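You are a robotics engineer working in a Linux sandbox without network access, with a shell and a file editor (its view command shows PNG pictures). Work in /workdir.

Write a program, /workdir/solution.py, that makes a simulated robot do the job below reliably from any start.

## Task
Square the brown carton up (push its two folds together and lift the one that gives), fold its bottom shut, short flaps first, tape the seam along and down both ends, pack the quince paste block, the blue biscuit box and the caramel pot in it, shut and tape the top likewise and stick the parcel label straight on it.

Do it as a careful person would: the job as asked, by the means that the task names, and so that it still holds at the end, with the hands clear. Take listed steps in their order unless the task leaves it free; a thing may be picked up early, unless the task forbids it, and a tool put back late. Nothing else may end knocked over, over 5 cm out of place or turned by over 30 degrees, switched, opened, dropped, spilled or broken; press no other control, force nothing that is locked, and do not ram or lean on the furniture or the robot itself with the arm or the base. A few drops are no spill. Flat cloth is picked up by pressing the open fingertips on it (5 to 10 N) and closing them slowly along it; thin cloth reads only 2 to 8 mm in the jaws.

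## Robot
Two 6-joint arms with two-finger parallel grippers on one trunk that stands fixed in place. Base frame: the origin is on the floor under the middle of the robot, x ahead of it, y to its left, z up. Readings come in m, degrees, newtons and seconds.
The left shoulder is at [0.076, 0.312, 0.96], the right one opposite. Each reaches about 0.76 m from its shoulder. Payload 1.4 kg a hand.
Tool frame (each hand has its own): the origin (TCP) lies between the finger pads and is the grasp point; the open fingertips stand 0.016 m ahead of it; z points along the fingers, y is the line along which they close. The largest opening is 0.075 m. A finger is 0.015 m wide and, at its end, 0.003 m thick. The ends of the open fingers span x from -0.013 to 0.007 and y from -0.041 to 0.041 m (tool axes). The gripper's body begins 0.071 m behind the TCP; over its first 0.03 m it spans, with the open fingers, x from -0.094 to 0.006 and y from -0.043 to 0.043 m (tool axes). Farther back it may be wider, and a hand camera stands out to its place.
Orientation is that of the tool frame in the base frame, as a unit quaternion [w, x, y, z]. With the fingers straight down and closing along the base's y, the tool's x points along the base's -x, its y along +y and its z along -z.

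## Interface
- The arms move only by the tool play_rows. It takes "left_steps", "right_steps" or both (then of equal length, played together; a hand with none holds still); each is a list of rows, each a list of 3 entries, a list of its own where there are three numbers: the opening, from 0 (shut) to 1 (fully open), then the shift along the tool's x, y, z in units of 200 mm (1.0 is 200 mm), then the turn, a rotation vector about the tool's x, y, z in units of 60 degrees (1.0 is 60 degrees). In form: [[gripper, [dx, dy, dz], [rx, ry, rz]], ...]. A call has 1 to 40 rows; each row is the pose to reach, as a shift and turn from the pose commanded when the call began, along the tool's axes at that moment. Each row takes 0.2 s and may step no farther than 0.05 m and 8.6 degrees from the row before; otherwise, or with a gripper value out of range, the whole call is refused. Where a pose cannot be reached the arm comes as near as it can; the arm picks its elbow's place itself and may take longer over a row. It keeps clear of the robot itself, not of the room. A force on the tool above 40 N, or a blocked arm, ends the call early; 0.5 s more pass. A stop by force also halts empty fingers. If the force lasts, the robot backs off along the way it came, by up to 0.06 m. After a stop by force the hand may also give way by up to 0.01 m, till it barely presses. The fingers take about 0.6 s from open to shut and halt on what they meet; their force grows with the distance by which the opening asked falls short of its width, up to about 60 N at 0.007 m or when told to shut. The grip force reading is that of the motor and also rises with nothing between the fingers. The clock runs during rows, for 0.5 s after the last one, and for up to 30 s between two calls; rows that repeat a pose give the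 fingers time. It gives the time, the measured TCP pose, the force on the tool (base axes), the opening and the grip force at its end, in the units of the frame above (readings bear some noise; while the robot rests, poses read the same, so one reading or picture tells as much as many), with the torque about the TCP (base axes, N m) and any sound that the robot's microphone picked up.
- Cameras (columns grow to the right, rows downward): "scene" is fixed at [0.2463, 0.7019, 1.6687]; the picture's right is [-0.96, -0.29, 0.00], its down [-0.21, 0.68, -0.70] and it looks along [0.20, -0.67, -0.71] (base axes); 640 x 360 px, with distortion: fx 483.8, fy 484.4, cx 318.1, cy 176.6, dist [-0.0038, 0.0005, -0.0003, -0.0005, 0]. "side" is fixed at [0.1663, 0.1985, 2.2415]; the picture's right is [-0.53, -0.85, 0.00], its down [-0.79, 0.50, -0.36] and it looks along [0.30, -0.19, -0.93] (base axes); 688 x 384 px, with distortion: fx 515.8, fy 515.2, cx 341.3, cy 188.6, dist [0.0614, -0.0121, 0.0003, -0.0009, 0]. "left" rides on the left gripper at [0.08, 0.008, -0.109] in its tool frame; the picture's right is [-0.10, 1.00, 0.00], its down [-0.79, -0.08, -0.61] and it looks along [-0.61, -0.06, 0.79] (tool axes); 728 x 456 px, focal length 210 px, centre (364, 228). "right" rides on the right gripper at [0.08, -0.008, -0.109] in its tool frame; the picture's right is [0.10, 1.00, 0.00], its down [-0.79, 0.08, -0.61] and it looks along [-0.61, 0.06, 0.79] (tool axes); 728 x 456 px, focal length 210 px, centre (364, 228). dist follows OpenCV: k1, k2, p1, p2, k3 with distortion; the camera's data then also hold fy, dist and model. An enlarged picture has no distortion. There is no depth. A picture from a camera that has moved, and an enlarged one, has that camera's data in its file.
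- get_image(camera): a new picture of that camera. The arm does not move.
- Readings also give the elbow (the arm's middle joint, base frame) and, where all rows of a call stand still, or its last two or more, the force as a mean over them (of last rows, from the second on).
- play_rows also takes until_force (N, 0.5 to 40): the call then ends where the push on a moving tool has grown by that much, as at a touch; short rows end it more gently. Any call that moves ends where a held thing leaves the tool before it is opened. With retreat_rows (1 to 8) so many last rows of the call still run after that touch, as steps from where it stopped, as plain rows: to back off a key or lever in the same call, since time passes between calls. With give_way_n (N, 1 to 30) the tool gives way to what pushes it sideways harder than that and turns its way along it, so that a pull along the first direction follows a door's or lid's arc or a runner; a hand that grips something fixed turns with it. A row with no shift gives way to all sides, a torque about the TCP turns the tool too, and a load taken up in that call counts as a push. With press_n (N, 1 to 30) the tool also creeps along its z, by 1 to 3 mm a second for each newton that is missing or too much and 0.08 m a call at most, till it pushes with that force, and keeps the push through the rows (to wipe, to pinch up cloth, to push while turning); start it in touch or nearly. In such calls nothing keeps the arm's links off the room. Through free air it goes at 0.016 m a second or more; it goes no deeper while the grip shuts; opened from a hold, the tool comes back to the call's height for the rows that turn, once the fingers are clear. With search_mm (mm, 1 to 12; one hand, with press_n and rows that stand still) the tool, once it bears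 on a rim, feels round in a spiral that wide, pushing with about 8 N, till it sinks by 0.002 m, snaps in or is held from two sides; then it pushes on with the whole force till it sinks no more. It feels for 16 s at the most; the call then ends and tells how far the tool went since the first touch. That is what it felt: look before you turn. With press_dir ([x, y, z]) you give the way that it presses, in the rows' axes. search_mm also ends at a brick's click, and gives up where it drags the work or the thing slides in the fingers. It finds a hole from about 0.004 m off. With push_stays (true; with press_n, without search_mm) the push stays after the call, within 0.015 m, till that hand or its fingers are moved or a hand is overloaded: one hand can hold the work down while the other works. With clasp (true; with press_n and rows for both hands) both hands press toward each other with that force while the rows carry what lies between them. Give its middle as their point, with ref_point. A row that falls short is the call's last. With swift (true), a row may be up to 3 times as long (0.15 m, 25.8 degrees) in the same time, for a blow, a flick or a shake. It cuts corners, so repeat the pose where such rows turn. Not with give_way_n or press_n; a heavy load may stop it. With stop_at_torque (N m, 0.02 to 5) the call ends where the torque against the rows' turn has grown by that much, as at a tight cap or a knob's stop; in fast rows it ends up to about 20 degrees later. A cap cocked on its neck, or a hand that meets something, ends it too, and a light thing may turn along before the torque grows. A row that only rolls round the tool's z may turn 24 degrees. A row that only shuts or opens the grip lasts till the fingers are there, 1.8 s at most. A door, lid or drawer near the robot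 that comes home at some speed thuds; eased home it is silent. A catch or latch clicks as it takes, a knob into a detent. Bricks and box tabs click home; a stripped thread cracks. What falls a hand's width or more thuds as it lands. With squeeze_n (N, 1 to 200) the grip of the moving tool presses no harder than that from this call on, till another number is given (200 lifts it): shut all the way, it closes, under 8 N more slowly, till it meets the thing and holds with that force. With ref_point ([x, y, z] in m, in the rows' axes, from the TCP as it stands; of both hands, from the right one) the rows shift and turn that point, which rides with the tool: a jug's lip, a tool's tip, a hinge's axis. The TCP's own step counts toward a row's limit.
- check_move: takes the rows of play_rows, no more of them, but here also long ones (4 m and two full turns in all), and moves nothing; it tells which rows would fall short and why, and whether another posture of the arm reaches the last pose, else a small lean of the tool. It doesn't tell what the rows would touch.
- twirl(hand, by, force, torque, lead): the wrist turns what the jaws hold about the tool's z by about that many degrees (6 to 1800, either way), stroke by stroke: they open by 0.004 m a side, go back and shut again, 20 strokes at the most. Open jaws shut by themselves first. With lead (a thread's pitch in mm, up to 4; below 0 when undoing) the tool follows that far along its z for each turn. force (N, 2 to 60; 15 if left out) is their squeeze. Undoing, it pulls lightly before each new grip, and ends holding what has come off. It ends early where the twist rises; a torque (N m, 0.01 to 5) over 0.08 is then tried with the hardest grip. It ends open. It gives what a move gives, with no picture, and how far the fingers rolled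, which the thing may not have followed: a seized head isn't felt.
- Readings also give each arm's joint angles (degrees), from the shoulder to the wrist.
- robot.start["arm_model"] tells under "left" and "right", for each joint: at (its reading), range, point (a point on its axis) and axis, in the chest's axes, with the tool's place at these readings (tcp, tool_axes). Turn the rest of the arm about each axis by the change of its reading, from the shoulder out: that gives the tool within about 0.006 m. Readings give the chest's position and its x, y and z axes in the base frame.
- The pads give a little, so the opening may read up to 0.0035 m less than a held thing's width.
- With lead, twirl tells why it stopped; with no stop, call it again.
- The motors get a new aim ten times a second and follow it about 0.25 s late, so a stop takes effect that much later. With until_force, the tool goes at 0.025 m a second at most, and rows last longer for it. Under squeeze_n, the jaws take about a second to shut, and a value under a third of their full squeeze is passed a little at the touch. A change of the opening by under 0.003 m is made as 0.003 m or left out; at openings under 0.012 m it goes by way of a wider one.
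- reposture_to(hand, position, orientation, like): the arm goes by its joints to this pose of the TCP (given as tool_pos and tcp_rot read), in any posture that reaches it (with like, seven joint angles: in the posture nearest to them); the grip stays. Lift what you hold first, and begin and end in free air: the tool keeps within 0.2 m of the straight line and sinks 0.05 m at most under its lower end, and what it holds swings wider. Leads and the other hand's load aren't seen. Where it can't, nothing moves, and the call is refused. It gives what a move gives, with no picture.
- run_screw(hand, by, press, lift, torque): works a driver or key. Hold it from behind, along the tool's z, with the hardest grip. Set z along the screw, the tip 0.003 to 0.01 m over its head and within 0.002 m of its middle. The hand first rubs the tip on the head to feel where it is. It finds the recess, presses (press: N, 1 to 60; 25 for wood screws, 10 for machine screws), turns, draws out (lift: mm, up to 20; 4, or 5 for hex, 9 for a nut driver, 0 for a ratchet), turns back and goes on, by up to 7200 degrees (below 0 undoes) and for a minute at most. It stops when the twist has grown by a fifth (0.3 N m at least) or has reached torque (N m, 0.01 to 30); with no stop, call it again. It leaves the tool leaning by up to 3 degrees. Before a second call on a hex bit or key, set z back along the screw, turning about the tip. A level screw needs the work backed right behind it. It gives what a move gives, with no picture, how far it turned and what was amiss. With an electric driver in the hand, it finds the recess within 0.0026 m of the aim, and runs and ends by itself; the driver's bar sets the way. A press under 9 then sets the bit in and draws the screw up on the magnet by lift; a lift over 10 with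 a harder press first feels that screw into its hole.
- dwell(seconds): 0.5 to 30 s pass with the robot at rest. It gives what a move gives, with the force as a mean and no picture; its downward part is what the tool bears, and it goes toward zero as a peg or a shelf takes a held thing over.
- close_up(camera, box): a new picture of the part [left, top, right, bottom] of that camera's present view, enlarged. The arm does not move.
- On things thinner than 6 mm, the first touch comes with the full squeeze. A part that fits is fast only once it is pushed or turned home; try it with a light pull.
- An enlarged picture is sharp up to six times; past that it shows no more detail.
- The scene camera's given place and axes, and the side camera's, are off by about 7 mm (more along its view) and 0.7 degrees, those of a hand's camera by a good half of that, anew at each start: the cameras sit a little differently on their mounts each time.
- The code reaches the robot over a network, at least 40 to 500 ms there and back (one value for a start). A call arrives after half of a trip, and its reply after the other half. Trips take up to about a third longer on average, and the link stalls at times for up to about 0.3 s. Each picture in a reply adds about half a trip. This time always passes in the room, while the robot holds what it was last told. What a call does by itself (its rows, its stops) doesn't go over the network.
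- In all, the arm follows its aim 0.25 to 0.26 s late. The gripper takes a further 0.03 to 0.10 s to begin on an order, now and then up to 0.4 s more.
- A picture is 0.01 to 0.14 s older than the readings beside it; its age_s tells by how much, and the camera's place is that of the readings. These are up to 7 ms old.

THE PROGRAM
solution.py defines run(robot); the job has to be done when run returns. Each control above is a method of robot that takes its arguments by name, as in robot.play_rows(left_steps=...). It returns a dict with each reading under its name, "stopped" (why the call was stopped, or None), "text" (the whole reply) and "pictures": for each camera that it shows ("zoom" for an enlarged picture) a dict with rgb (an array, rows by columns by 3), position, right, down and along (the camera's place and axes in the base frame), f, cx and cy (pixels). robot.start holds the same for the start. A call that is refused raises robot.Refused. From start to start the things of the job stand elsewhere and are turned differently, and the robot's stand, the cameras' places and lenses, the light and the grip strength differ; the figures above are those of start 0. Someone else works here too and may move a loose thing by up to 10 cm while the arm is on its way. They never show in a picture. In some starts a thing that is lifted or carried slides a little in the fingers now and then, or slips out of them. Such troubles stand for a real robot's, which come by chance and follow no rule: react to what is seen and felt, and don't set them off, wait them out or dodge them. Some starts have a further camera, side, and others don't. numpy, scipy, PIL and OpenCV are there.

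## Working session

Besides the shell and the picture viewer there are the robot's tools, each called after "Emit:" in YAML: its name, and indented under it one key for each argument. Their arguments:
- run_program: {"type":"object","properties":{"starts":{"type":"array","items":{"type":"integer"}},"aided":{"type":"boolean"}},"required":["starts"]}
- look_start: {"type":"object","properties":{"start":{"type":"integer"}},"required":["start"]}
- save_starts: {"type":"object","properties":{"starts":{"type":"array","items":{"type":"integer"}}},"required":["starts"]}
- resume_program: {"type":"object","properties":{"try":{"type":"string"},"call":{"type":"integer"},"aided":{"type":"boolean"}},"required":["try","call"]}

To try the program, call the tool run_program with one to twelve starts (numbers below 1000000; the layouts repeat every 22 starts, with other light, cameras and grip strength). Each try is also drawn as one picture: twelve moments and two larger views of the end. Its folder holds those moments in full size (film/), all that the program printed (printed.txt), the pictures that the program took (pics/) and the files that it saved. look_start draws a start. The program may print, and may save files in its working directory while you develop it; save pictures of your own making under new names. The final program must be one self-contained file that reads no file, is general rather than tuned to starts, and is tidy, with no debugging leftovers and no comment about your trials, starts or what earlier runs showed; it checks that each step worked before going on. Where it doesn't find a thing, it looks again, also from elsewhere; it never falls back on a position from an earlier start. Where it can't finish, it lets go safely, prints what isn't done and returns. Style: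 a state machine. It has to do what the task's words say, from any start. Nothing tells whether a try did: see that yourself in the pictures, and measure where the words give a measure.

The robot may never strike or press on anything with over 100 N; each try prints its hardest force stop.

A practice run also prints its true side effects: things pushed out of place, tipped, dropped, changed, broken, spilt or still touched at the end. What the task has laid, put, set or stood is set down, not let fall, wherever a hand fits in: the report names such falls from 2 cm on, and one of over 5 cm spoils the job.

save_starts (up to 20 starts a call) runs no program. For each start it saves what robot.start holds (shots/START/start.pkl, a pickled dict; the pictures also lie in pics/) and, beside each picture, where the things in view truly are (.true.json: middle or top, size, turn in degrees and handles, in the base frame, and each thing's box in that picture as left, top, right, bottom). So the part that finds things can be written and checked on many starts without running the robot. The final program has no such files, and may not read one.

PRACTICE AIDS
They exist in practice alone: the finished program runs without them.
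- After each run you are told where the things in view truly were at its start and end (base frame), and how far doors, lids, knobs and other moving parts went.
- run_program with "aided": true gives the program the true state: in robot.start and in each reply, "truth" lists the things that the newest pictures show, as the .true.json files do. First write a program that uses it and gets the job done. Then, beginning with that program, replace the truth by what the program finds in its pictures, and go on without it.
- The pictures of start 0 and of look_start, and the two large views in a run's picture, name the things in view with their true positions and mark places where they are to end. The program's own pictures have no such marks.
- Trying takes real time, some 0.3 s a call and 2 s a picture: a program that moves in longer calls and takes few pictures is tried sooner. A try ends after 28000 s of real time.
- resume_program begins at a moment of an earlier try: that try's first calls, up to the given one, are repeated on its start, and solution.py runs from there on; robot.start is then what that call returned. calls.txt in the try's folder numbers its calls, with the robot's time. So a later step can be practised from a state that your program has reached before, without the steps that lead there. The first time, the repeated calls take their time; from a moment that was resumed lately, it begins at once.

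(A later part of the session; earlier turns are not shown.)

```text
truly, at the start (base frame, m): brown carton middle [0.425, -0.08, 0.742], turned -90.0 degrees; quince paste block middle [0.511, 0.296, 0.758], turned -148.0 degrees; brown carton inside top [0.38, -0.08, 0.813], turned -90.0 degrees; blue biscuit box middle [0.32, 0.164, 0.761], turned 138.0 degrees; caramel pot middle [0.375, 0.326, 0.764], turned -109.0 degrees; parcel label middle [0.615, 0.11, 0.815], turned -90.0 degrees; brown carton left bottom flap middle [0.343, -0.045, 0.748], turned to 0.0 degrees (shut 90.0, open 0.0); brown carton front bottom flap middle [0.339, -0.08, 0.742], turned to 0.0 degrees (shut 90.0, open 0.0); brown carton left wall middle [0.425, -0.045, 0.748], turned to 2.0 degrees (shut 90.0, open 0.0); brown carton back bottom flap middle [0.339, -0.22, 0.751], turned to 0.0 degrees (shut 90.0, open 0.0); brown carton right bottom flap middle [0.343, -0.255, 0.744], turned to -0.0 degrees (shut 90.0, open 0.0); brown carton back wall middle [0.425, -0.22, 0.751], turned to 178.0 degrees (shut 90.0, open 0.0); brown carton left top flap middle [0.507, -0.045, 0.748], turned to 0.0 degrees (shut 90.0, open 0.0); brown carton front top flap middle [0.511, -0.08, 0.742], turned to 0.0 degrees (shut 90.0, open 0.0); brown carton right wall middle [0.425, -0.255, 0.744], turned to 2.0 degrees (shut 90.0, open 0.0); label feeder middle [0.641, 0.11, 0.777], turned -90.0 degrees
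truly, at the end (base frame, m): brown carton middle [0.489, -0.138, 0.792], turned -13.0 degrees; quince paste block middle [0.493, -0.213, 0.806], turned -13.0 degrees; brown carton inside top [0.473, -0.208, 0.748], turned -13.0 degrees; blue biscuit box middle [0.504, -0.213, 0.768], turned -13.0 degrees; caramel pot middle [0.41, -0.196, 0.771], turned 133.0 degrees; parcel label middle [0.48, -0.181, 0.845], turned -102.0 degrees; brown carton back top flap middle [0.466, -0.243, 0.843], turned to 90.2 degrees (shut 90.0, open 0.0); brown carton left top flap middle [0.404, -0.192, 0.839], turned to 89.9 degrees (shut 90.0, open 0.0); brown carton back wall middle [0.458, -0.278, 0.792], turned to 90.5 degrees (shut 90.0, open 0.0); brown carton front top flap middle [0.481, -0.173, 0.843], turned to 90.2 degrees (shut 90.0, open 0.0); brown carton left wall middle [0.37, -0.184, 0.792], turned to 89.5 degrees (shut 90.0, open 0.0); brown carton right top flap middle [0.543, -0.224, 0.839], turned to 89.9 degrees (shut 90.0, open 0.0); red tape gun middle [0.461, -0.474, 0.769], turned 7.0 degrees; brown carton left bottom flap middle [0.404, -0.192, 0.745], turned to 89.7 degrees (shut 90.0, open 0.0); brown carton back bottom flap middle [0.466, -0.243, 0.742], turned to 90.0 degrees (shut 90.0, open 0.0); brown carton right wall middle [0.578, -0.232, 0.792], turned to 89.5 degrees (shut 90.0, open 0.0)
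truly, parts that move: brown carton left bottom flap turns from 90 (shut) to 0 (open) degrees: 0 at the start, 0 to 117.5 on the way, 89.7 at the end; brown carton front bottom flap turns from 90 (shut) to 0 (open) degrees: 0 at the start, 0 to 90.4 on the way, 90 at the end; brown carton left wall turns from 90 (shut) to 0 (open) degrees: 2 at the start, 2 to 135 on the way, 89.5 at the end; brown carton back bottom flap turns from 90 (shut) to 0 (open) degrees: 0 at the start, -12.9 to 90.4 on the way, 90 at the end; brown carton right bottom flap turns from 90 (shut) to 0 (open) degrees: -0 at the start, -0 to 117.4 on the way, 89.7 at the end; brown carton back wall turns from 90 (shut) to 0 (open) degrees: 178 at the start, 45 to 178 on the way, 90.5 at the end; brown carton left top flap turns from 90 (shut) to 0 (open) degrees: 0 at the start, -79.3 to 118.2 on the way, 89.9 at the end; brown carton front top flap turns from 90 (shut) to 0 (open) degrees: 0 at the start, -17.3 to 90.4 on the way, 90.2 at the end
survey clear drag square stand first_flaps second_flap tape turn place flare pack pack pack spread first_flaps second_flap tape label !494[the left hand can't get there] smooth
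['squared', 'bottom taped', 'flared', 'caramel pot', 'biscuit box', 'quince paste block', 'top taped', 'labelled']

start 64: the program ran to its end; ended at 959 s after 524 calls; force stops 1, the hardest at 40 N; side effects: none; picture: runs/112_start64/film.png
truly, at the start (base frame, m): brown carton middle [0.493, -0.135, 0.742], turned -85.0 degrees; quince paste block middle [0.351, 0.084, 0.758], turned -114.0 degrees; brown carton inside top [0.448, -0.139, 0.813], turned -85.0 degrees; blue biscuit box middle [0.494, 0.097, 0.761], turned 32.0 degrees; caramel pot middle [0.385, 0.242, 0.764], turned -4.0 degrees; parcel label middle [0.63, 0.049, 0.815], turned -114.0 degrees; brown carton left bottom flap middle [0.407, -0.108, 0.748], turned to 0.0 degrees (shut 90.0, open 0.0); brown carton front bottom flap middle [0.407, -0.143, 0.742], turned to 0.0 degrees (shut 90.0, open 0.0); brown carton back bottom flap middle [0.42, -0.282, 0.751], turned to 0.0 degrees (shut 90.0, open 0.0); brown carton left wall middle [0.489, -0.1, 0.748], turned to 2.0 degrees (shut 90.0, open 0.0); brown carton right bottom flap middle [0.427, -0.317, 0.744], turned to -0.0 degrees (shut 90.0, open 0.0); brown carton back wall middle [0.506, -0.274, 0.751], turned to 178.0 degrees (shut 90.0, open 0.0); brown carton right wall middle [0.509, -0.309, 0.744], turned to 2.0 degrees (shut 90.0, open 0.0); brown carton left top flap middle [0.571, -0.092, 0.748], turned to 0.0 degrees (shut 90.0, open 0.0); brown carton front top flap middle [0.579, -0.127, 0.742], turned to 0.0 degrees (shut 90.0, open 0.0); label feeder middle [0.654, 0.038, 0.777], turned -114.0 degrees
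truly, at the end (base frame, m): brown carton middle [0.503, -0.101, 0.792], turned -8.0 degrees; quince paste block middle [0.513, -0.175, 0.806], turned 172.0 degrees; brown carton inside top [0.493, -0.172, 0.748], turned -8.0 degrees; blue biscuit box middle [0.52, -0.176, 0.767], turned 172.0 degrees; caramel pot middle [0.431, -0.166, 0.771], turned -103.0 degrees; parcel label middle [0.496, -0.143, 0.845], turned -97.0 degrees; brown carton left top flap middle [0.423, -0.162, 0.839], turned to 89.9 degrees (shut 90.0, open 0.0); brown carton back top flap middle [0.489, -0.209, 0.843], turned to 90.2 degrees (shut 90.0, open 0.0); brown carton back wall middle [0.484, -0.244, 0.792], turned to 90.9 degrees (shut 90.0, open 0.0); brown carton left wall middle [0.388, -0.157, 0.792], turned to 89.1 degrees (shut 90.0, open 0.0); brown carton front top flap middle [0.498, -0.137, 0.843], turned to 90.3 degrees (shut 90.0, open 0.0); brown carton right top flap middle [0.564, -0.183, 0.839], turned to 89.9 degrees (shut 90.0, open 0.0); red tape gun middle [0.454, -0.515, 0.769], turned 4.0 degrees; brown carton left bottom flap middle [0.423, -0.162, 0.745], turned to 89.7 degrees (shut 90.0, open 0.0); brown carton back bottom flap middle [0.489, -0.209, 0.742], turned to 90.0 degrees (shut 90.0, open 0.0); brown carton right wall middle [0.599, -0.188, 0.792], turned to 89.1 degrees (shut 90.0, open 0.0)
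truly, parts that move: brown carton left bottom flap turns from 90 (shut) to 0 (open) degrees: 0 at the start, 0 to 117.8 on the way, 89.7 at the end; brown carton front bottom flap turns from 90 (shut) to 0 (open) degrees: 0 at the start, 0 to 90.4 on the way, 90 at the end; brown carton back bottom flap turns from 90 (shut) to 0 (open) degrees: 0 at the start, -12.5 to 90.4 on the way, 90 at the end; brown carton left wall turns from 90 (shut) to 0 (open) degrees: 2 at the start, 2 to 135 on the way, 89.1 at the end; brown carton right bottom flap turns from 90 (shut) to 0 (open) degrees: -0 at the start, -0 to 117.4 on the way, 89.7 at the end; brown carton back wall turns from 90 (shut) to 0 (open) degrees: 178 at the start, 45 to 178 on the way, 90.9 at the end; brown carton right wall turns from 90 (shut) to 0 (open) degrees: 2 at the start, 2 to 135 on the way, 89.1 at the end; brown carton left top flap turns from 90 (shut) to 0 (open) degrees: 0 at the start, -75.9 to 117.2 on the way, 89.9 at the end
survey clear drag square stand first_flaps second_flap tape turn place flare pack pack pack spread !352[stopped in row 12 (right hand): the force on the tool passed] first_flaps second_flap tape label smooth
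['squared', 'bottom taped', 'flared', 'caramel pot', 'biscuit box', 'quince paste block', 'top taped', 'labelled']

start 97: the program ran to its end; ended at 1108 s after 637 calls; force stops 0; side effects: none; picture: runs/112_start97/film.png
truly, at the start (base frame, m): brown carton middle [0.526, -0.291, 0.742], turned -65.0 degrees; quince paste block middle [0.567, -0.072, 0.758], turned 159.0 degrees; brown carton inside top [0.485, -0.31, 0.813], turned -65.0 degrees; blue biscuit box middle [0.532, 0.201, 0.761], turned -177.0 degrees; caramel pot middle [0.506, 0.053, 0.764], turned 170.0 degrees; parcel label middle [0.722, 0.013, 0.815], turned -65.0 degrees; brown carton left bottom flap middle [0.436, -0.294, 0.748], turned to 0.0 degrees (shut 90.0, open 0.0); brown carton front bottom flap middle [0.448, -0.328, 0.742], turned to 0.0 degrees (shut 90.0, open 0.0); brown carton left wall middle [0.511, -0.259, 0.748], turned to 2.0 degrees (shut 90.0, open 0.0); brown carton left top flap middle [0.585, -0.224, 0.748], turned to 0.0 degrees (shut 90.0, open 0.0); brown carton front top flap middle [0.604, -0.254, 0.742], turned to 0.0 degrees (shut 90.0, open 0.0); brown carton back bottom flap middle [0.507, -0.454, 0.751], turned to 0.0 degrees (shut 90.0, open 0.0); brown carton back wall middle [0.585, -0.418, 0.751], turned to 178.0 degrees (shut 90.0, open 0.0); brown carton back top flap middle [0.663, -0.381, 0.751], turned to 0.0 degrees (shut 90.0, open 0.0)
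truly, at the end (base frame, m): brown carton middle [0.519, -0.145, 0.792], turned -15.0 degrees; quince paste block middle [0.521, -0.22, 0.806], turned -13.0 degrees; brown carton inside top [0.501, -0.214, 0.748], turned -15.0 degrees; blue biscuit box middle [0.529, -0.225, 0.768], turned -14.0 degrees; caramel pot middle [0.446, -0.203, 0.771], turned 173.0 degrees; parcel label middle [0.51, -0.187, 0.845], turned -105.0 degrees; brown carton left top flap middle [0.432, -0.197, 0.839], turned to 89.9 degrees (shut 90.0, open 0.0); brown carton back top flap middle [0.492, -0.249, 0.843], turned to 90.2 degrees (shut 90.0, open 0.0); brown carton left wall middle [0.397, -0.188, 0.792], turned to 89.9 degrees (shut 90.0, open 0.0); brown carton back wall middle [0.483, -0.284, 0.792], turned to 90.1 degrees (shut 90.0, open 0.0); brown carton front top flap middle [0.51, -0.179, 0.843], turned to 90.2 degrees (shut 90.0, open 0.0); brown carton right top flap middle [0.57, -0.232, 0.839], turned to 89.9 degrees (shut 90.0, open 0.0); brown carton left bottom flap middle [0.432, -0.197, 0.745], turned to 89.7 degrees (shut 90.0, open 0.0); brown carton back bottom flap middle [0.492, -0.249, 0.742], turned to 90.0 degrees (shut 90.0, open 0.0); brown carton right wall middle [0.604, -0.241, 0.792], turned to 89.9 degrees (shut 90.0, open 0.0); brown carton front bottom flap middle [0.51, -0.179, 0.742], turned to 90.0 degrees (shut 90.0, open 0.0)
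truly, parts that move: brown carton left bottom flap turns from 90 (shut) to 0 (open) degrees: 0 at the start, 0 to 117.8 on the way, 89.7 at the end; brown carton front bottom flap turns from 90 (shut) to 0 (open) degrees: 0 at the start, -1.7 to 90.4 on the way, 90 at the end; brown carton left wall turns from 90 (shut) to 0 (open) degrees: 2 at the start, 2 to 135 on the way, 89.9 at the end; brown carton left top flap turns from 90 (shut) to 0 (open) degrees: 0 at the start, -74.9 to 117.5 on the way, 89.9 at the end; brown carton front top flap turns from 90 (shut) to 0 (open) degrees: 0 at the start, -19.6 to 90.4 on the way, 90.2 at the end; brown carton back bottom flap turns from 90 (shut) to 0 (open) degrees: 0 at the start, -11.4 to 90.4 on the way, 90 at the end; brown carton back wall turns from 90 (shut) to 0 (open) degrees: 178 at the start, 45 to 178 on the way, 90.1 at the end; brown carton back top flap turns from 90 (shut) to 0 (open) degrees: 0 at the start, -12.6 to 90.4 on the way, 90.2 at the end
survey clear drag square stand first_flaps second_flap tape shove turn place flare pack pack bring pack spread first_flaps second_flap tape label smooth
['squared', 'bottom taped', 'flared', 'caramel pot', 'biscuit box', 'quince paste block', 'top taped', 'labelled']

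start 90: the program ran to its end; ended at 945 s after 566 calls; force stops 0; side effects: none; picture: runs/112_start90/film.png
truly, at the start (base frame, m): brown carton middle [0.492, -0.266, 0.742], turned -84.0 degrees; quince paste block middle [0.4, -0.07, 0.758], turned 143.0 degrees; brown carton inside top [0.448, -0.271, 0.813], turned -84.0 degrees; blue biscuit box middle [0.526, 0.034, 0.761], turned -80.0 degrees; caramel pot middle [0.39, 0.123, 0.764], turned -27.0 degrees; parcel label middle [0.659, -0.113, 0.815], turned -70.0 degrees; brown carton left bottom flap middle [0.407, -0.24, 0.748], turned to 0.0 degrees (shut 90.0, open 0.0); brown carton front bottom flap middle [0.407, -0.275, 0.742], turned to 0.0 degrees (shut 90.0, open 0.0); brown carton left wall middle [0.488, -0.231, 0.748], turned to 2.0 degrees (shut 90.0, open 0.0); brown carton back bottom flap middle [0.422, -0.415, 0.751], turned to 0.0 degrees (shut 90.0, open 0.0); brown carton right bottom flap middle [0.43, -0.449, 0.744], turned to -0.0 degrees (shut 90.0, open 0.0); brown carton back wall middle [0.508, -0.405, 0.751], turned to 178.0 degrees (shut 90.0, open 0.0); brown carton left top flap middle [0.57, -0.222, 0.748], turned to 0.0 degrees (shut 90.0, open 0.0); brown carton front top flap middle [0.578, -0.256, 0.742], turned to 0.0 degrees (shut 90.0, open 0.0); brown carton right wall middle [0.512, -0.44, 0.744], turned to 2.0 degrees (shut 90.0, open 0.0); brown carton back top flap middle [0.594, -0.395, 0.751], turned to 0.0 degrees (shut 90.0, open 0.0)
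truly, at the end (base frame, m): brown carton middle [0.51, -0.158, 0.792], turned -15.0 degrees; quince paste block middle [0.512, -0.232, 0.806], turned -14.0 degrees; brown carton inside top [0.492, -0.227, 0.748], turned -15.0 degrees; blue biscuit box middle [0.518, -0.234, 0.767], turned 165.0 degrees; caramel pot middle [0.43, -0.214, 0.771], turned -88.0 degrees; parcel label middle [0.499, -0.203, 0.845], turned -106.0 degrees; brown carton left top flap middle [0.423, -0.209, 0.839], turned to 89.9 degrees (shut 90.0, open 0.0); brown carton back top flap middle [0.483, -0.262, 0.843], turned to 90.2 degrees (shut 90.0, open 0.0); brown carton left wall middle [0.389, -0.2, 0.792], turned to 89.7 degrees (shut 90.0, open 0.0); brown carton back wall middle [0.474, -0.297, 0.792], turned to 90.3 degrees (shut 90.0, open 0.0); brown carton front top flap middle [0.501, -0.192, 0.843], turned to 90.2 degrees (shut 90.0, open 0.0); brown carton right top flap middle [0.561, -0.245, 0.839], turned to 89.9 degrees (shut 90.0, open 0.0); brown carton left bottom flap middle [0.423, -0.209, 0.745], turned to 89.7 degrees (shut 90.0, open 0.0); brown carton back bottom flap middle [0.483, -0.262, 0.742], turned to 90.0 degrees (shut 90.0, open 0.0); brown carton right wall middle [0.595, -0.255, 0.792], turned to 89.7 degrees (shut 90.0, open 0.0); brown carton front bottom flap middle [0.501, -0.192, 0.742], turned to 90.0 degrees (shut 90.0, open 0.0)
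truly, parts that move: brown carton left bottom flap turns from 90 (shut) to 0 (open) degrees: 0 at the start, 0 to 117.8 on the way, 89.7 at the end; brown carton front bottom flap turns from 90 (shut) to 0 (open) degrees: 0 at the start, -1.8 to 90.4 on the way, 90 at the end; brown carton left wall turns from 90 (shut) to 0 (open) degrees: 2 at the start, 2 to 135 on the way, 89.7 at the end; brown carton back bottom flap turns from 90 (shut) to 0 (open) degrees: 0 at the start, -12.6 to 90.4 on the way, 90 at the end; brown carton right bottom flap turns from 90 (shut) to 0 (open) degrees: -0 at the start, -0 to 117.3 on the way, 89.7 at the end; brown carton back wall turns from 90 (shut) to 0 (open) degrees: 178 at the start, 45 to 178 on the way, 90.3 at the end; brown carton left top flap turns from 90 (shut) to 0 (open) degrees: 0 at the start, -76.1 to 117.7 on the way, 89.9 at the end; brown carton front top flap turns from 90 (shut) to 0 (open) degrees: 0 at the start, -18.2 to 90.3 on the way, 90.2 at the end
survey clear drag square stand first_flaps second_flap tape turn place flare pack pack pack spread first_flaps second_flap tape label smooth
['squared', 'bottom taped', 'flared', 'caramel pot', 'biscuit box', 'quince paste block', 'top taped', 'labelled']
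```

```bash
cd /workdir; f(){ grep -B$2 -A$3 "$4" runs/112_start$1/log.txt | cut -c1-${5:-250} | grep -v "hardest press of base, trunk or arm so far: [0-9]* N$"; echo ----; }; f 49 9 4 "at trouble" 330; f 63 5 5 "at trouble"; f 64 5 3 "at trouble"; for s in 74 60; do sed -n '/MARK square/,/MARK stand/p' runs/112_start$s/log.txt | tr '\n' ' ' | cut -c1-420; echo; done; grep -h "left the tool\|leant\|thud\|out of reach" runs/112_*/log.txt | cut -c1-160; for d in runs/112_*; do grep -B1 "MARK stand" $d/log.txt | head -1 | cut -c9-26 | tr '\n' ' '; done
```

```text
   box (491,-181,-9,90,48,87,51,87) e (1,5,0,0,-0,-4,-1,-1)  a0.97
   goods c(-60,-5,-72)y-86 t0 b(31,-1,-75)y-1 t3 q(22,1,-37)y-1 t3
MARK tape512 t831
 slid (-1.3,-0.2,-4.1) 9 -1.7 a-0 [[72.  8.]] R?
 slid (-2.0,-0.2,-3.3) 9 -2.1 a-0 [[75.  3.]] R(121,-151,30)T(117,-151,31,49,0,-2)
   confirm (0,-1,0) 0.66
   hold (-58,3,5)
 slid (12.6,1.1,-4.6) 9 -22.6 a4 [[46. 31.]] box (-1,-1,2) [[153.   4.]] R(144,22,-59)T(143,3,-39,79,-0,-2)
 130,-44(129,3,-49)0 130,-44(129,2,-43)0 120,-44(127,3,-40)0 120,-44(127,2,-40)0 120,-44(126,2,-42)0
   at trouble L p(432,-161,867) e(47,-87,140) 25.2d F(-6,2,26) o30.5 | R p(605,-204,1019) e(30,-13,-14) 22.8d F(10,-1,-3) o21.8
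 T: sq89.7 bb=90 bt=90 fb=90 ft=90 lb=90 lt=90 rt=90 p(491,-181,792) x(-0.00,0.00,1.00) y(-0.99,0.16,-0.00)
tape: the tape doesn't stick
   taped (0.0,0.0,0.0,0.0,0.0,0.0,0.0,0.0,0.0,0.0,0.0,0.0)
   box (492,-181,-9,90,52,87,52,87) e (1,5,0,0,-0,-5,-2,-0)  a0.97
----
MARK label472 t774
   approach label False (0,1,0)
   pinch ('left', np.int64(8), 10) 0.4
   [494 play_rows] left hand out of reach, approached as far as the arm can: row 17 (row 17: the arm would meet the other arm; short by 0.011 m and 0.0 degrees)

   at trouble L p(365,-158,924) e(-0,-0,-0) 0.0d F(1,-2,-1) o12.5 | R p(501,-190,866) e(32,10,40) 8.8d F(-0,-1,9) o29.8
 T: sq89.5 bb=90 bt=90 fb=90 ft=90 lb=90 lt=90 rt=90 p(473,-208,792) x(-0.00,0.00,1.00) y(-0.97,0.22,-0.00)
label: the left hand can't get there
   label (0.3,3.5,0.8) 0.85
   box (474,-208,-13,89,90,90,90,90) e (-3,3,0,-0,-2,-14,-8,-3)  a0.96
   true label (0,28,3) yaw1 tilt 0 (2,4)
----
   box (425,9,89,89,0,-38,-1,-38) e (-2,-4,-0,-1,2,1,2,-0)  a0.95
   goods c(-62,-3,-72)y86 t0 b(28,1,-75)y1 t3 q(21,0,-37)y-0 t3
MARK spread351 t612
   [352 play_rows] stopped in row 12 (right hand): the force on the tool passed its limit at 40 N (the readings are from after the stop)

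   at trouble L p(467,32,1010) e(0,0,-0) 0.0d F(1,0,0) o30.2 | R p(381,-21,1011) e(-0,-0,0) 0.0d F(-0,-0,-1) o0.0
 T: sq89.2 bb=90 fb=90 lb=90 lt=-38 rt=-38 p(425,8,792) x(0.00,-0.00,1.00) y(-0.01,-1.00,-0.00)
spread: stopped in row 12 (right hand): the force on the tool passed its limit at 40 N (the readings are from after the stop); the commanded pose is now the measured one
   box (425,9,89,89,0,-38,-1,-38) e (-2,-4,-0,-1,2,-1,3,-0)  a0.94
----
MARK square170 t254    confirm (-1,-0,0) 0.61    flat 357.0    gave 5.9    lifted 43    85: 86    101: 105    tube (478,-14,2,82) e (-2,1,0,0) tilt0 a0.89 MARK square190 t313    confirm (-0,-0,-0) 0.53    85: 90    101: 107    tube (478,-113,1,92) e (1,2,0,-1) tilt0 a0.88    (wide search 1) MARK stand211 t366 

MARK square116 t167    confirm (-4,-1,0) 0.91    flat 355.1    gave 6.5    lifted 46    85: 86    101: 104    tube (476,-8,1,82) e (-0,-2,-0,1) tilt0 a0.92 MARK square136 t228    confirm (-0,1,-0) 0.65    85: 88    101: 105    tube (475,-120,1,94) e (-0,-2,0,1) tilt0 a0.96 MARK stand154 t282 

   [494 play_rows] left hand out of reach, approached as far as the arm can: row 17 (row 17: the arm would meet the other arm; short by 0.011 m and 0.0 degrees)
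(418,-57,-6,93) e  (483,-87,4,93) e ( (472,-89,2,93) e ( (473,-67,-6,93) e  (445,-85,-1,92) e  (467,-100,1,93) e  (475,-120,1,94) e  (419,-72,-1,93) e  (434,-73,4,93) e (  search 1) (463,-77,1,94) e ( (482,-76,3,94) e ( 
```

```bash
cd /workdir/src; ls -la; wc ?_*.py; cat mk.py; cat ed.py
```

```text
total 228
drwxr-xr-x  2 agent agent  4096 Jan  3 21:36 .
drwxr-xr-x 11 agent agent  4096 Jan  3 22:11 ..
-rw-r--r--  1 agent agent  7577 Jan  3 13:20 a_geometry.py
-rw-r--r--  1 agent agent 11850 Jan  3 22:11 b_rig.py
-rw-r--r--  1 agent agent  7874 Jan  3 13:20 c_models.py
-rw-r--r--  1 agent agent  9908 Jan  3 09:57 d_vision.py
-rw-r--r--  1 agent agent  9504 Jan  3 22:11 devtools.py
-rw-r--r--  1 agent agent  4741 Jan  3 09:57 e_survey.py
-rw-r--r--  1 agent agent   293 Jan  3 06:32 ed.py
-rw-r--r--  1 agent agent  7515 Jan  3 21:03 f_scene.py
-rw-r--r--  1 agent agent  2750 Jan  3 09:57 fake.py
-rw-r--r--  1 agent agent 16506 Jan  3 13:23 g_goods.py
-rw-r--r--  1 agent agent  9741 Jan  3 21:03 h_square.py
-rw-r--r--  1 agent agent 10061 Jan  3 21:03 i_flaps.py
-rw-r--r--  1 agent agent 12378 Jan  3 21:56 j_tape.py
-rw-r--r--  1 agent agent  8402 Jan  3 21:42 k_pack.py
-rw-r--r--  1 agent agent  5602 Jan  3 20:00 l_label.py
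-rw-r--r--  1 agent agent   921 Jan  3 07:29 mk.py
-rw-r--r--  1 agent agent  5730 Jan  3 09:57 off.py
-rw-r--r--  1 agent agent   661 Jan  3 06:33 v.py
-rw-r--r--  1 agent agent   606 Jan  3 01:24 x1.py
-rw-r--r--  1 agent agent  1357 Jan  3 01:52 x2.py
-rw-r--r--  1 agent agent   392 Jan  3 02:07 x3.py
-rw-r--r--  1 agent agent  1507 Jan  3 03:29 x4.py
-rw-r--r--  1 agent agent  2819 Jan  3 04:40 x5.py
-rw-r--r--  1 agent agent   773 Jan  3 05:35 x6.py
-rw-r--r--  1 agent agent  1897 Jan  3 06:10 x7.py
-rw-r--r--  1 agent agent  5371 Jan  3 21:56 x8.py
-rw-r--r--  1 agent agent   547 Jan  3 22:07 x9.py
-rw-r--r--  1 agent agent  7249 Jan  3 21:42 z_job.py
   229   1082   7577 a_geometry.py
   232   1470  11850 b_rig.py
   166   1199   7874 c_models.py
   188   1304   9908 d_vision.py
    89    630   4741 e_survey.py
   146    892   7515 f_scene.py
   335   2222  16506 g_goods.py
   184   1215   9741 h_square.py
   191   1366  10061 i_flaps.py
   234   1521  12378 j_tape.py
   139   1154   8402 k_pack.py
   108    711   5602 l_label.py
   197    683   7249 z_job.py
  2438  15449 119404 total
import zlib, sys, pickle, base64, glob, os, io
exp=sys.argv[1]; res=''
if len(sys.argv)>2:
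    a=sys.argv[2].split(':'); run=glob.glob(f'/workdir/runs/{int(a[0]):03d}_'+('start'+a[1] if len(a)>1 else '*'))[0]
    m=pickle.load(open(run+'/marks.pkl','rb'))[sys.argv[3]]
    res=base64.b64encode(m).decode()
    class U(pickle.Unpickler):
        def find_class(s,mod,name):
            try: return super().find_class(mod,name)
            except Exception: return type(name,(),{})
    print('try',os.path.basename(run),'call',U(io.BytesIO(zlib.decompress(m))).load()['n'])
os.chdir('/workdir/src')
s=''.join(open(p).read() for p in sorted(glob.glob('?_*.py')))
if exp!='final': s+=open('devtools.py').read()+f'\nRESUME={res!r}\n'+open(exp).read()+'STOP_AT=%r;TRACE=%r\n'%(os.environ.get('STOP','').split(','),os.environ.get('TRACE','').split(','))
compile(s,'solution.py','exec')
open('/workdir/solution.py','w').write(s)
def sub(p,a,b,n=1):
    p='/workdir/src/'+p; s=open(p).read(); assert a in s,(p,a); open(p,'w').write(s.replace(a,b) if n==0 else s.replace(a,b,n))
def cut(p,a,b,new):
    p='/workdir/src/'+p; s=open(p).read(); i=s.index(a); j=s.index(b,i) if b else len(s); open(p,'w').write(s[:i]+new+s[j:])
```

```bash
cd /workdir/src; cat i_flaps.py
```

```text
# ================================================================ folding the flaps
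# All in the rim frame. A flap's angle is 0 upright and 90 shut; let go, it springs back by nearly half.

HOOKING_TIP = STRAIGHT_EDGE + 0.018 * Y


def lean_axes(along, across, camera):
    """Fingers that point down, leaning along and across the seam, with the camera at this heading."""
    return aim(vec(math.tan(math.radians(along)), math.tan(math.radians(across)), -1), toward(camera))


def flap_normal(out, a):
    return cosd(a) * out + sind(a) * Z


def on_flap(out, a, along, off=0.0):
    """A point off the outer face of the flap on the side `out`, so far along from its hinge."""
    hinge = out * (LONG + CARD) / 2 - 0.004 * Z if out[0] else out * (SHORT + CARD) / 2
    return hinge + along * (cosd(a) * Z - sind(a) * out) + (CARD / 2 + off) * flap_normal(out, a)


def from_end(hand, lean):
    s = side_of(hand)
    return rot(X, -lean) @ aim((-s * sind(60), 0, -cosd(60)), s * X)


def arrive(scene, widths, **poses):
    """Brings the hands down to their poses, making sure on the way that the carton is still in its place."""
    rig = scene.rig
    rig.travel(widths, **{h: [rig.eased(h, shifted(T, up * Z)) for up in (0.1, 0.06)] for h, T in poses.items()})
    scene.confirm_carton(list(poses))
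    poses = {h: rig.eased(h, T) for h, T in poses.items()}
    rig.go(poses, step=0.015)
    rig.settle(**poses)


def bend_outward(scene, flaps, most, forces):
    """Each hand pushes a flap outward, against the other's push; flaps gives for each its side, its angle and the hand's axes."""
    rig, W = scene.rig, scene.rim()

    def bending(share, off=0.0, force=0.0, up=0.0):
        stage = {}
        for h, (out, first, R) in flaps.items():
            a = first - share * (first + most)
            T = at_point(on_flap(out, a, 0.054, -0.009 - off) + up * Z, R)
            stage[h] = rig.order(h, W @ T, force * W[:3, :3] @ flap_normal(out, a - 12 * sind(2 * a)))
        return stage
    arrive(scene, {h: 0 for h in HANDS}, **bending(0, 0.02))
    rig.go(*[bending(s, 0, np.interp(s, (0, 0.2, 1), forces)) for s in np.linspace(0, 1, 7)], step=0.008)
    rig.go(bending(0.8), bending(0.45), bending(0.35, 0.005, up=0.07), step=0.012)


def spread_long_flaps(scene):
    """A long flap that leans inward would bar the short ones' way."""
    lean = np.interp(scene.box[4] + scene.box[6], (6, 16), (42, 50))
    bend_outward(scene, {"left": (-Y, scene.box[4], lean_axes(-lean, 0, 0)), "right": (Y, scene.box[6], lean_axes(lean, 0, 180))}, 25, (2, 3, 4))
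    scene.box[[4, 6]] = -3


def flare_short_flaps(scene):
    """Makes room for the hand that packs."""
    bend_outward(scene, {h: (side_of(h) * X, scene.box[6 - side_of(h)], lean_axes(-17 * side_of(h), -20, 90 + 16 * side_of(h))) for h in HANDS},
                 78, (2, 4, 5))
    scene.box[[5, 7]] = -34


def fold_short_flaps(scene):
    """The inner finger of each hand folds a short flap; the jaws end astride the far long flap."""
    rig, W = scene.rig, scene.rim()
    first = {"left": scene.box[5], "right": scene.box[7]}

    def folding(share, off=0.0, push=1.0):
        stage = {}
        for h in HANDS:
            out, R, a = side_of(h) * X, from_end(h, 15), first[h] + share * (105 - first[h])
            point = vec(np.interp(a, (20, 60), (-0.011, 0.006)), np.sign(R[1, 1]) * 0.039, 0.016)
            T = W @ at_point(on_flap(out, a, np.interp(a, (0, 30, 90), (0.052, 0.058, 0.048)), off) - 0.034 * Y, R, point)
            force = push * np.interp(a, (first[h], first[h] + 15, 105), (2, 4.5, 5.5))
            stage[h] = rig.order(h, T, -force * W[:3, :3] @ flap_normal(out, a - 15 * sind(2 * min(a, 90))), point)
        return stage
    arrive(scene, {h: 0.075 for h in HANDS}, **folding(0, 0.02, 0))
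    scene.box[[5, 7]] = 30
    rig.go(*map(folding, np.linspace(0, 1, 10)), step=0.008, turn=4, squeeze_n=20)
    heights = [apply(inv(W) @ rig.tool(h), STRAIGHT_EDGE)[2] for h in HANDS]
    print('   shorts', fm(1000 * np.array(heights)))
    if max(heights) > 0.03:
        raise Trouble("a short flap doesn't go down")
    scene.box[[5, 7]] = 84


def half_folded(scene):
    """Whether the short flaps have been folded already."""
    return min(scene.box[[5, 7]]) > 45


def fold_first_flaps(scene):
    """Folds the short flaps, leans the far long flap over them, hands it over to the left fingers and presses it shut."""
    rig, W = scene.rig, scene.rim()

    def astride(hand, lean, up, x=0.06, force=0.0):
        p = -Y * (SHORT + CARD) / 2 + side_of(hand) * x * X + up * (rot(X, -lean) @ Z)
        return rig.order(hand, W @ at_point(p, from_end(hand, lean), STRAIGHT_EDGE), -force * Z)

    def pressing(a, force=0.0, width=0.022, lean=-6):
        """One fingertip lies on the flap, the other is hooked behind its edge; a steep flap jams unless they lean along with it."""
        R = rot(X, -lean) @ aim((-1, 0, -1), X)
        point = vec(0.006, -np.sign(R[1, 1]) * width / 2, 0.016)
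        return rig.order("left", W @ at_point(on_flap(-Y, a, 0.05) + 0.03 * X, R, point), force * (0.3 * cosd(a) * W[:3, 1] - Z), point)
    if half_folded(scene):
        arrive(scene, {h: 0.06 for h in HANDS}, **{h: astride(h, max(12, scene.box[4]), 0.085) for h in HANDS})
    else:
        fold_short_flaps(scene)
    rig.go(*[{**{h: astride(h, lean, up, force=5) for h in HANDS}, "width": {h: width for h in HANDS}}
             for lean, up, width in ((max(28, scene.box[4]), -0.006, 0.035), (48, 0, 0.016))], step=0.008, turn=4)
    rig.move("right", astride("right", 52, 0.004, force=6), width=0, step=0.008, squeeze_n=25)
    rig.jaws(right=0)
    if rig.opening("right") < 0.001:
        raise Trouble("the long flap is not in the jaws")
    rig.move("left", astride("left", 46, 0.022, 0.065), astride("left", 44, 0.04, 0.135), width=0.02, step=0.01)
    over = shifted(pressing(46, 0, 0.036), 0.012 * Z)
    rig.move("left", shifted(astride("left", 30, 0.045, 0.135), 0.04 * Z), shifted(over, 0.03 * Z), over, width=0.036, step=0.02)
    rig.settle(left=over)
    rig.go({"left": pressing(48, 2, 0.036)}, {"left": pressing(50, 3), "width": {"left": 0.022}}, {"left": pressing(52, 9)}, step=0.006)
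    rig.jaws(right=0.02)
    rig.move("right", astride("right", 52, 0.045, 0.135), shifted(astride("right", 40, 0.045, 0.14), 0.05 * Z), step=0.01)
    if apply(inv(W) @ rig.tool("left"), STRAIGHT_EDGE)[2] < -0.008:
        raise Trouble("the fingers have slid off the long flap")
    rig.go(*[{"left": pressing(a, force, width, lean), "width": {"left": width}} for a, force, width, lean in
             ((60, 9, 0.022, 4), (72, 9, 0.022, 17), (80, 10, 0.03, 12), (90, 14, 0.03, -3))], step=0.008, turn=4)
    rig.wait(3)
    rig.move("left", pressing(85, 0, 0.036), pressing(55, 0, 0.036), shifted(pressing(45, 0, 0.036), 0.06 * Z), width=0.036, step=0.012)
    scene.box[4:] = ONE_FOLDED


def flap_pinch(a):
    """The right hand's pose on the left long flap, which leans by this angle."""
    return turned(pose((-0.085, 0.072, 0.04), lean_axes(40, 0, 180)), X, a, vec(0, 0.072, 0))


def on_left_flap(a, lean=0.0):
    """The left hand over that flap: one fingertip lies on it, the other is hooked behind its edge."""
    return at_point(on_flap(Y, a, 0.05) + 0.01 * X, rot(X, lean) @ aim(toward(-35, 47), -Z), HOOKING_TIP)


def slide_way(scene, spot):
    """The carton's poses on its way to a spot; it goes sideways and turns where it is nearest to the robot."""
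    here, change = scene.box[:3], spot - scene.box[:3]
    ahead, aside = ((0, 0, 0.25, 1), (0, 0.3, 1, 1)) if change[0] > 0 else ((0, 0.75, 1, 1), (0, 0, 0.7, 1))
    return [rim_frame(here + change * [np.interp(s, (0, 0.2, 0.8, 1), shares) for shares in (ahead, aside, aside)], scene.legs)
            for s in np.linspace(0.1, 1, 10)]


def carry_by_flap(scene, spot, G):
    """Slides and turns the carton to a spot with the grip G on the upright long flap on its left, and keeps hold of that."""
    rig, W, goal = scene.rig, scene.rim(), rim_frame(spot, scene.legs)
    before = rig.eased("right", W @ G @ pose(-0.075 * Z))
    rig.travel({"right": 0.04}, right=[rig.eased("right", shifted(before, 0.05 * Z)), before])
    scene.confirm_carton(["right"])
    rig.move("right", W @ G, step=0.015)
    rig.settle(right=W @ G)
    rig.jaws(40, right=0)
    if rig.opening("right") < 0.001:
        raise Trouble("the flap is not in the jaws")
    rig.move("right", *[T @ G for T in slide_way(scene, spot)], step=0.02, turn=6, carrying=True)
    rig.settle(right=goal @ G)
    scene.box = vec(*spot, *scene.box[3:])


def fold_second_long_flap(scene):
    """Leans the flap that the right hand holds, hands it over to the left fingers and presses it shut."""
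    rig, W = scene.rig, scene.rim()

    def pressing(a, force=0.0, lean=-10.0, up=0.0):
        return rig.order("left", shifted(W @ on_left_flap(a, lean), up * Z), -force * Z, HOOKING_TIP)
    rig.move("right", *[rig.order("right", W @ flap_pinch(a), -min(8, 4 + a / 8) * Z) for a in np.linspace(scene.box[6], 42, 6)], step=0.01, turn=4)
    slid = apply(rig.tool("right") @ inv(flap_pinch(0)), on_flap(Y, 0, 0.05)) - apply(W, on_flap(Y, 41, 0.05))
    print('slid', fm(1000 * slid))
    W = shifted(W, (slid @ W[:3, 1]) * W[:3, 1])
    over = pressing(41, up=slid[2] + 0.016)
    rig.travel({"left": 0.036}, left=[rig.eased("left", shifted(over, 0.06 * Z - 0.03 * W[:3, 0] + 0.03 * W[:3, 1])), over])
    rig.settle(left=over)
    rig.move("left", pressing(41, 2), pressing(45, 10), step=0.008)
    rig.move("right", W @ flap_pinch(42), step=0.01)
    rig.jaws(right=0.014)
    rig.move("right", *[rig.eased("right", W @ shifted(flap_pinch(41), d)) for d in (vec(-0.025, -0.004, 0.008), vec(-0.06, -0.015, 0.025), vec(-0.06, -0.05, 0.07))], step=0.012)
    rig.move("left", pressing(52, 10, -2), pressing(63, 9, 8), pressing(76, 9, 5), pressing(90, 13, 0), step=0.008, turn=4)
    rig.wait(3)
    rig.move("left", pressing(85, 0, 0), pressing(55, 0, 0), pressing(45, 0, 0, 0.06), step=0.012)
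    scene.box[4:] = FOLDED
```

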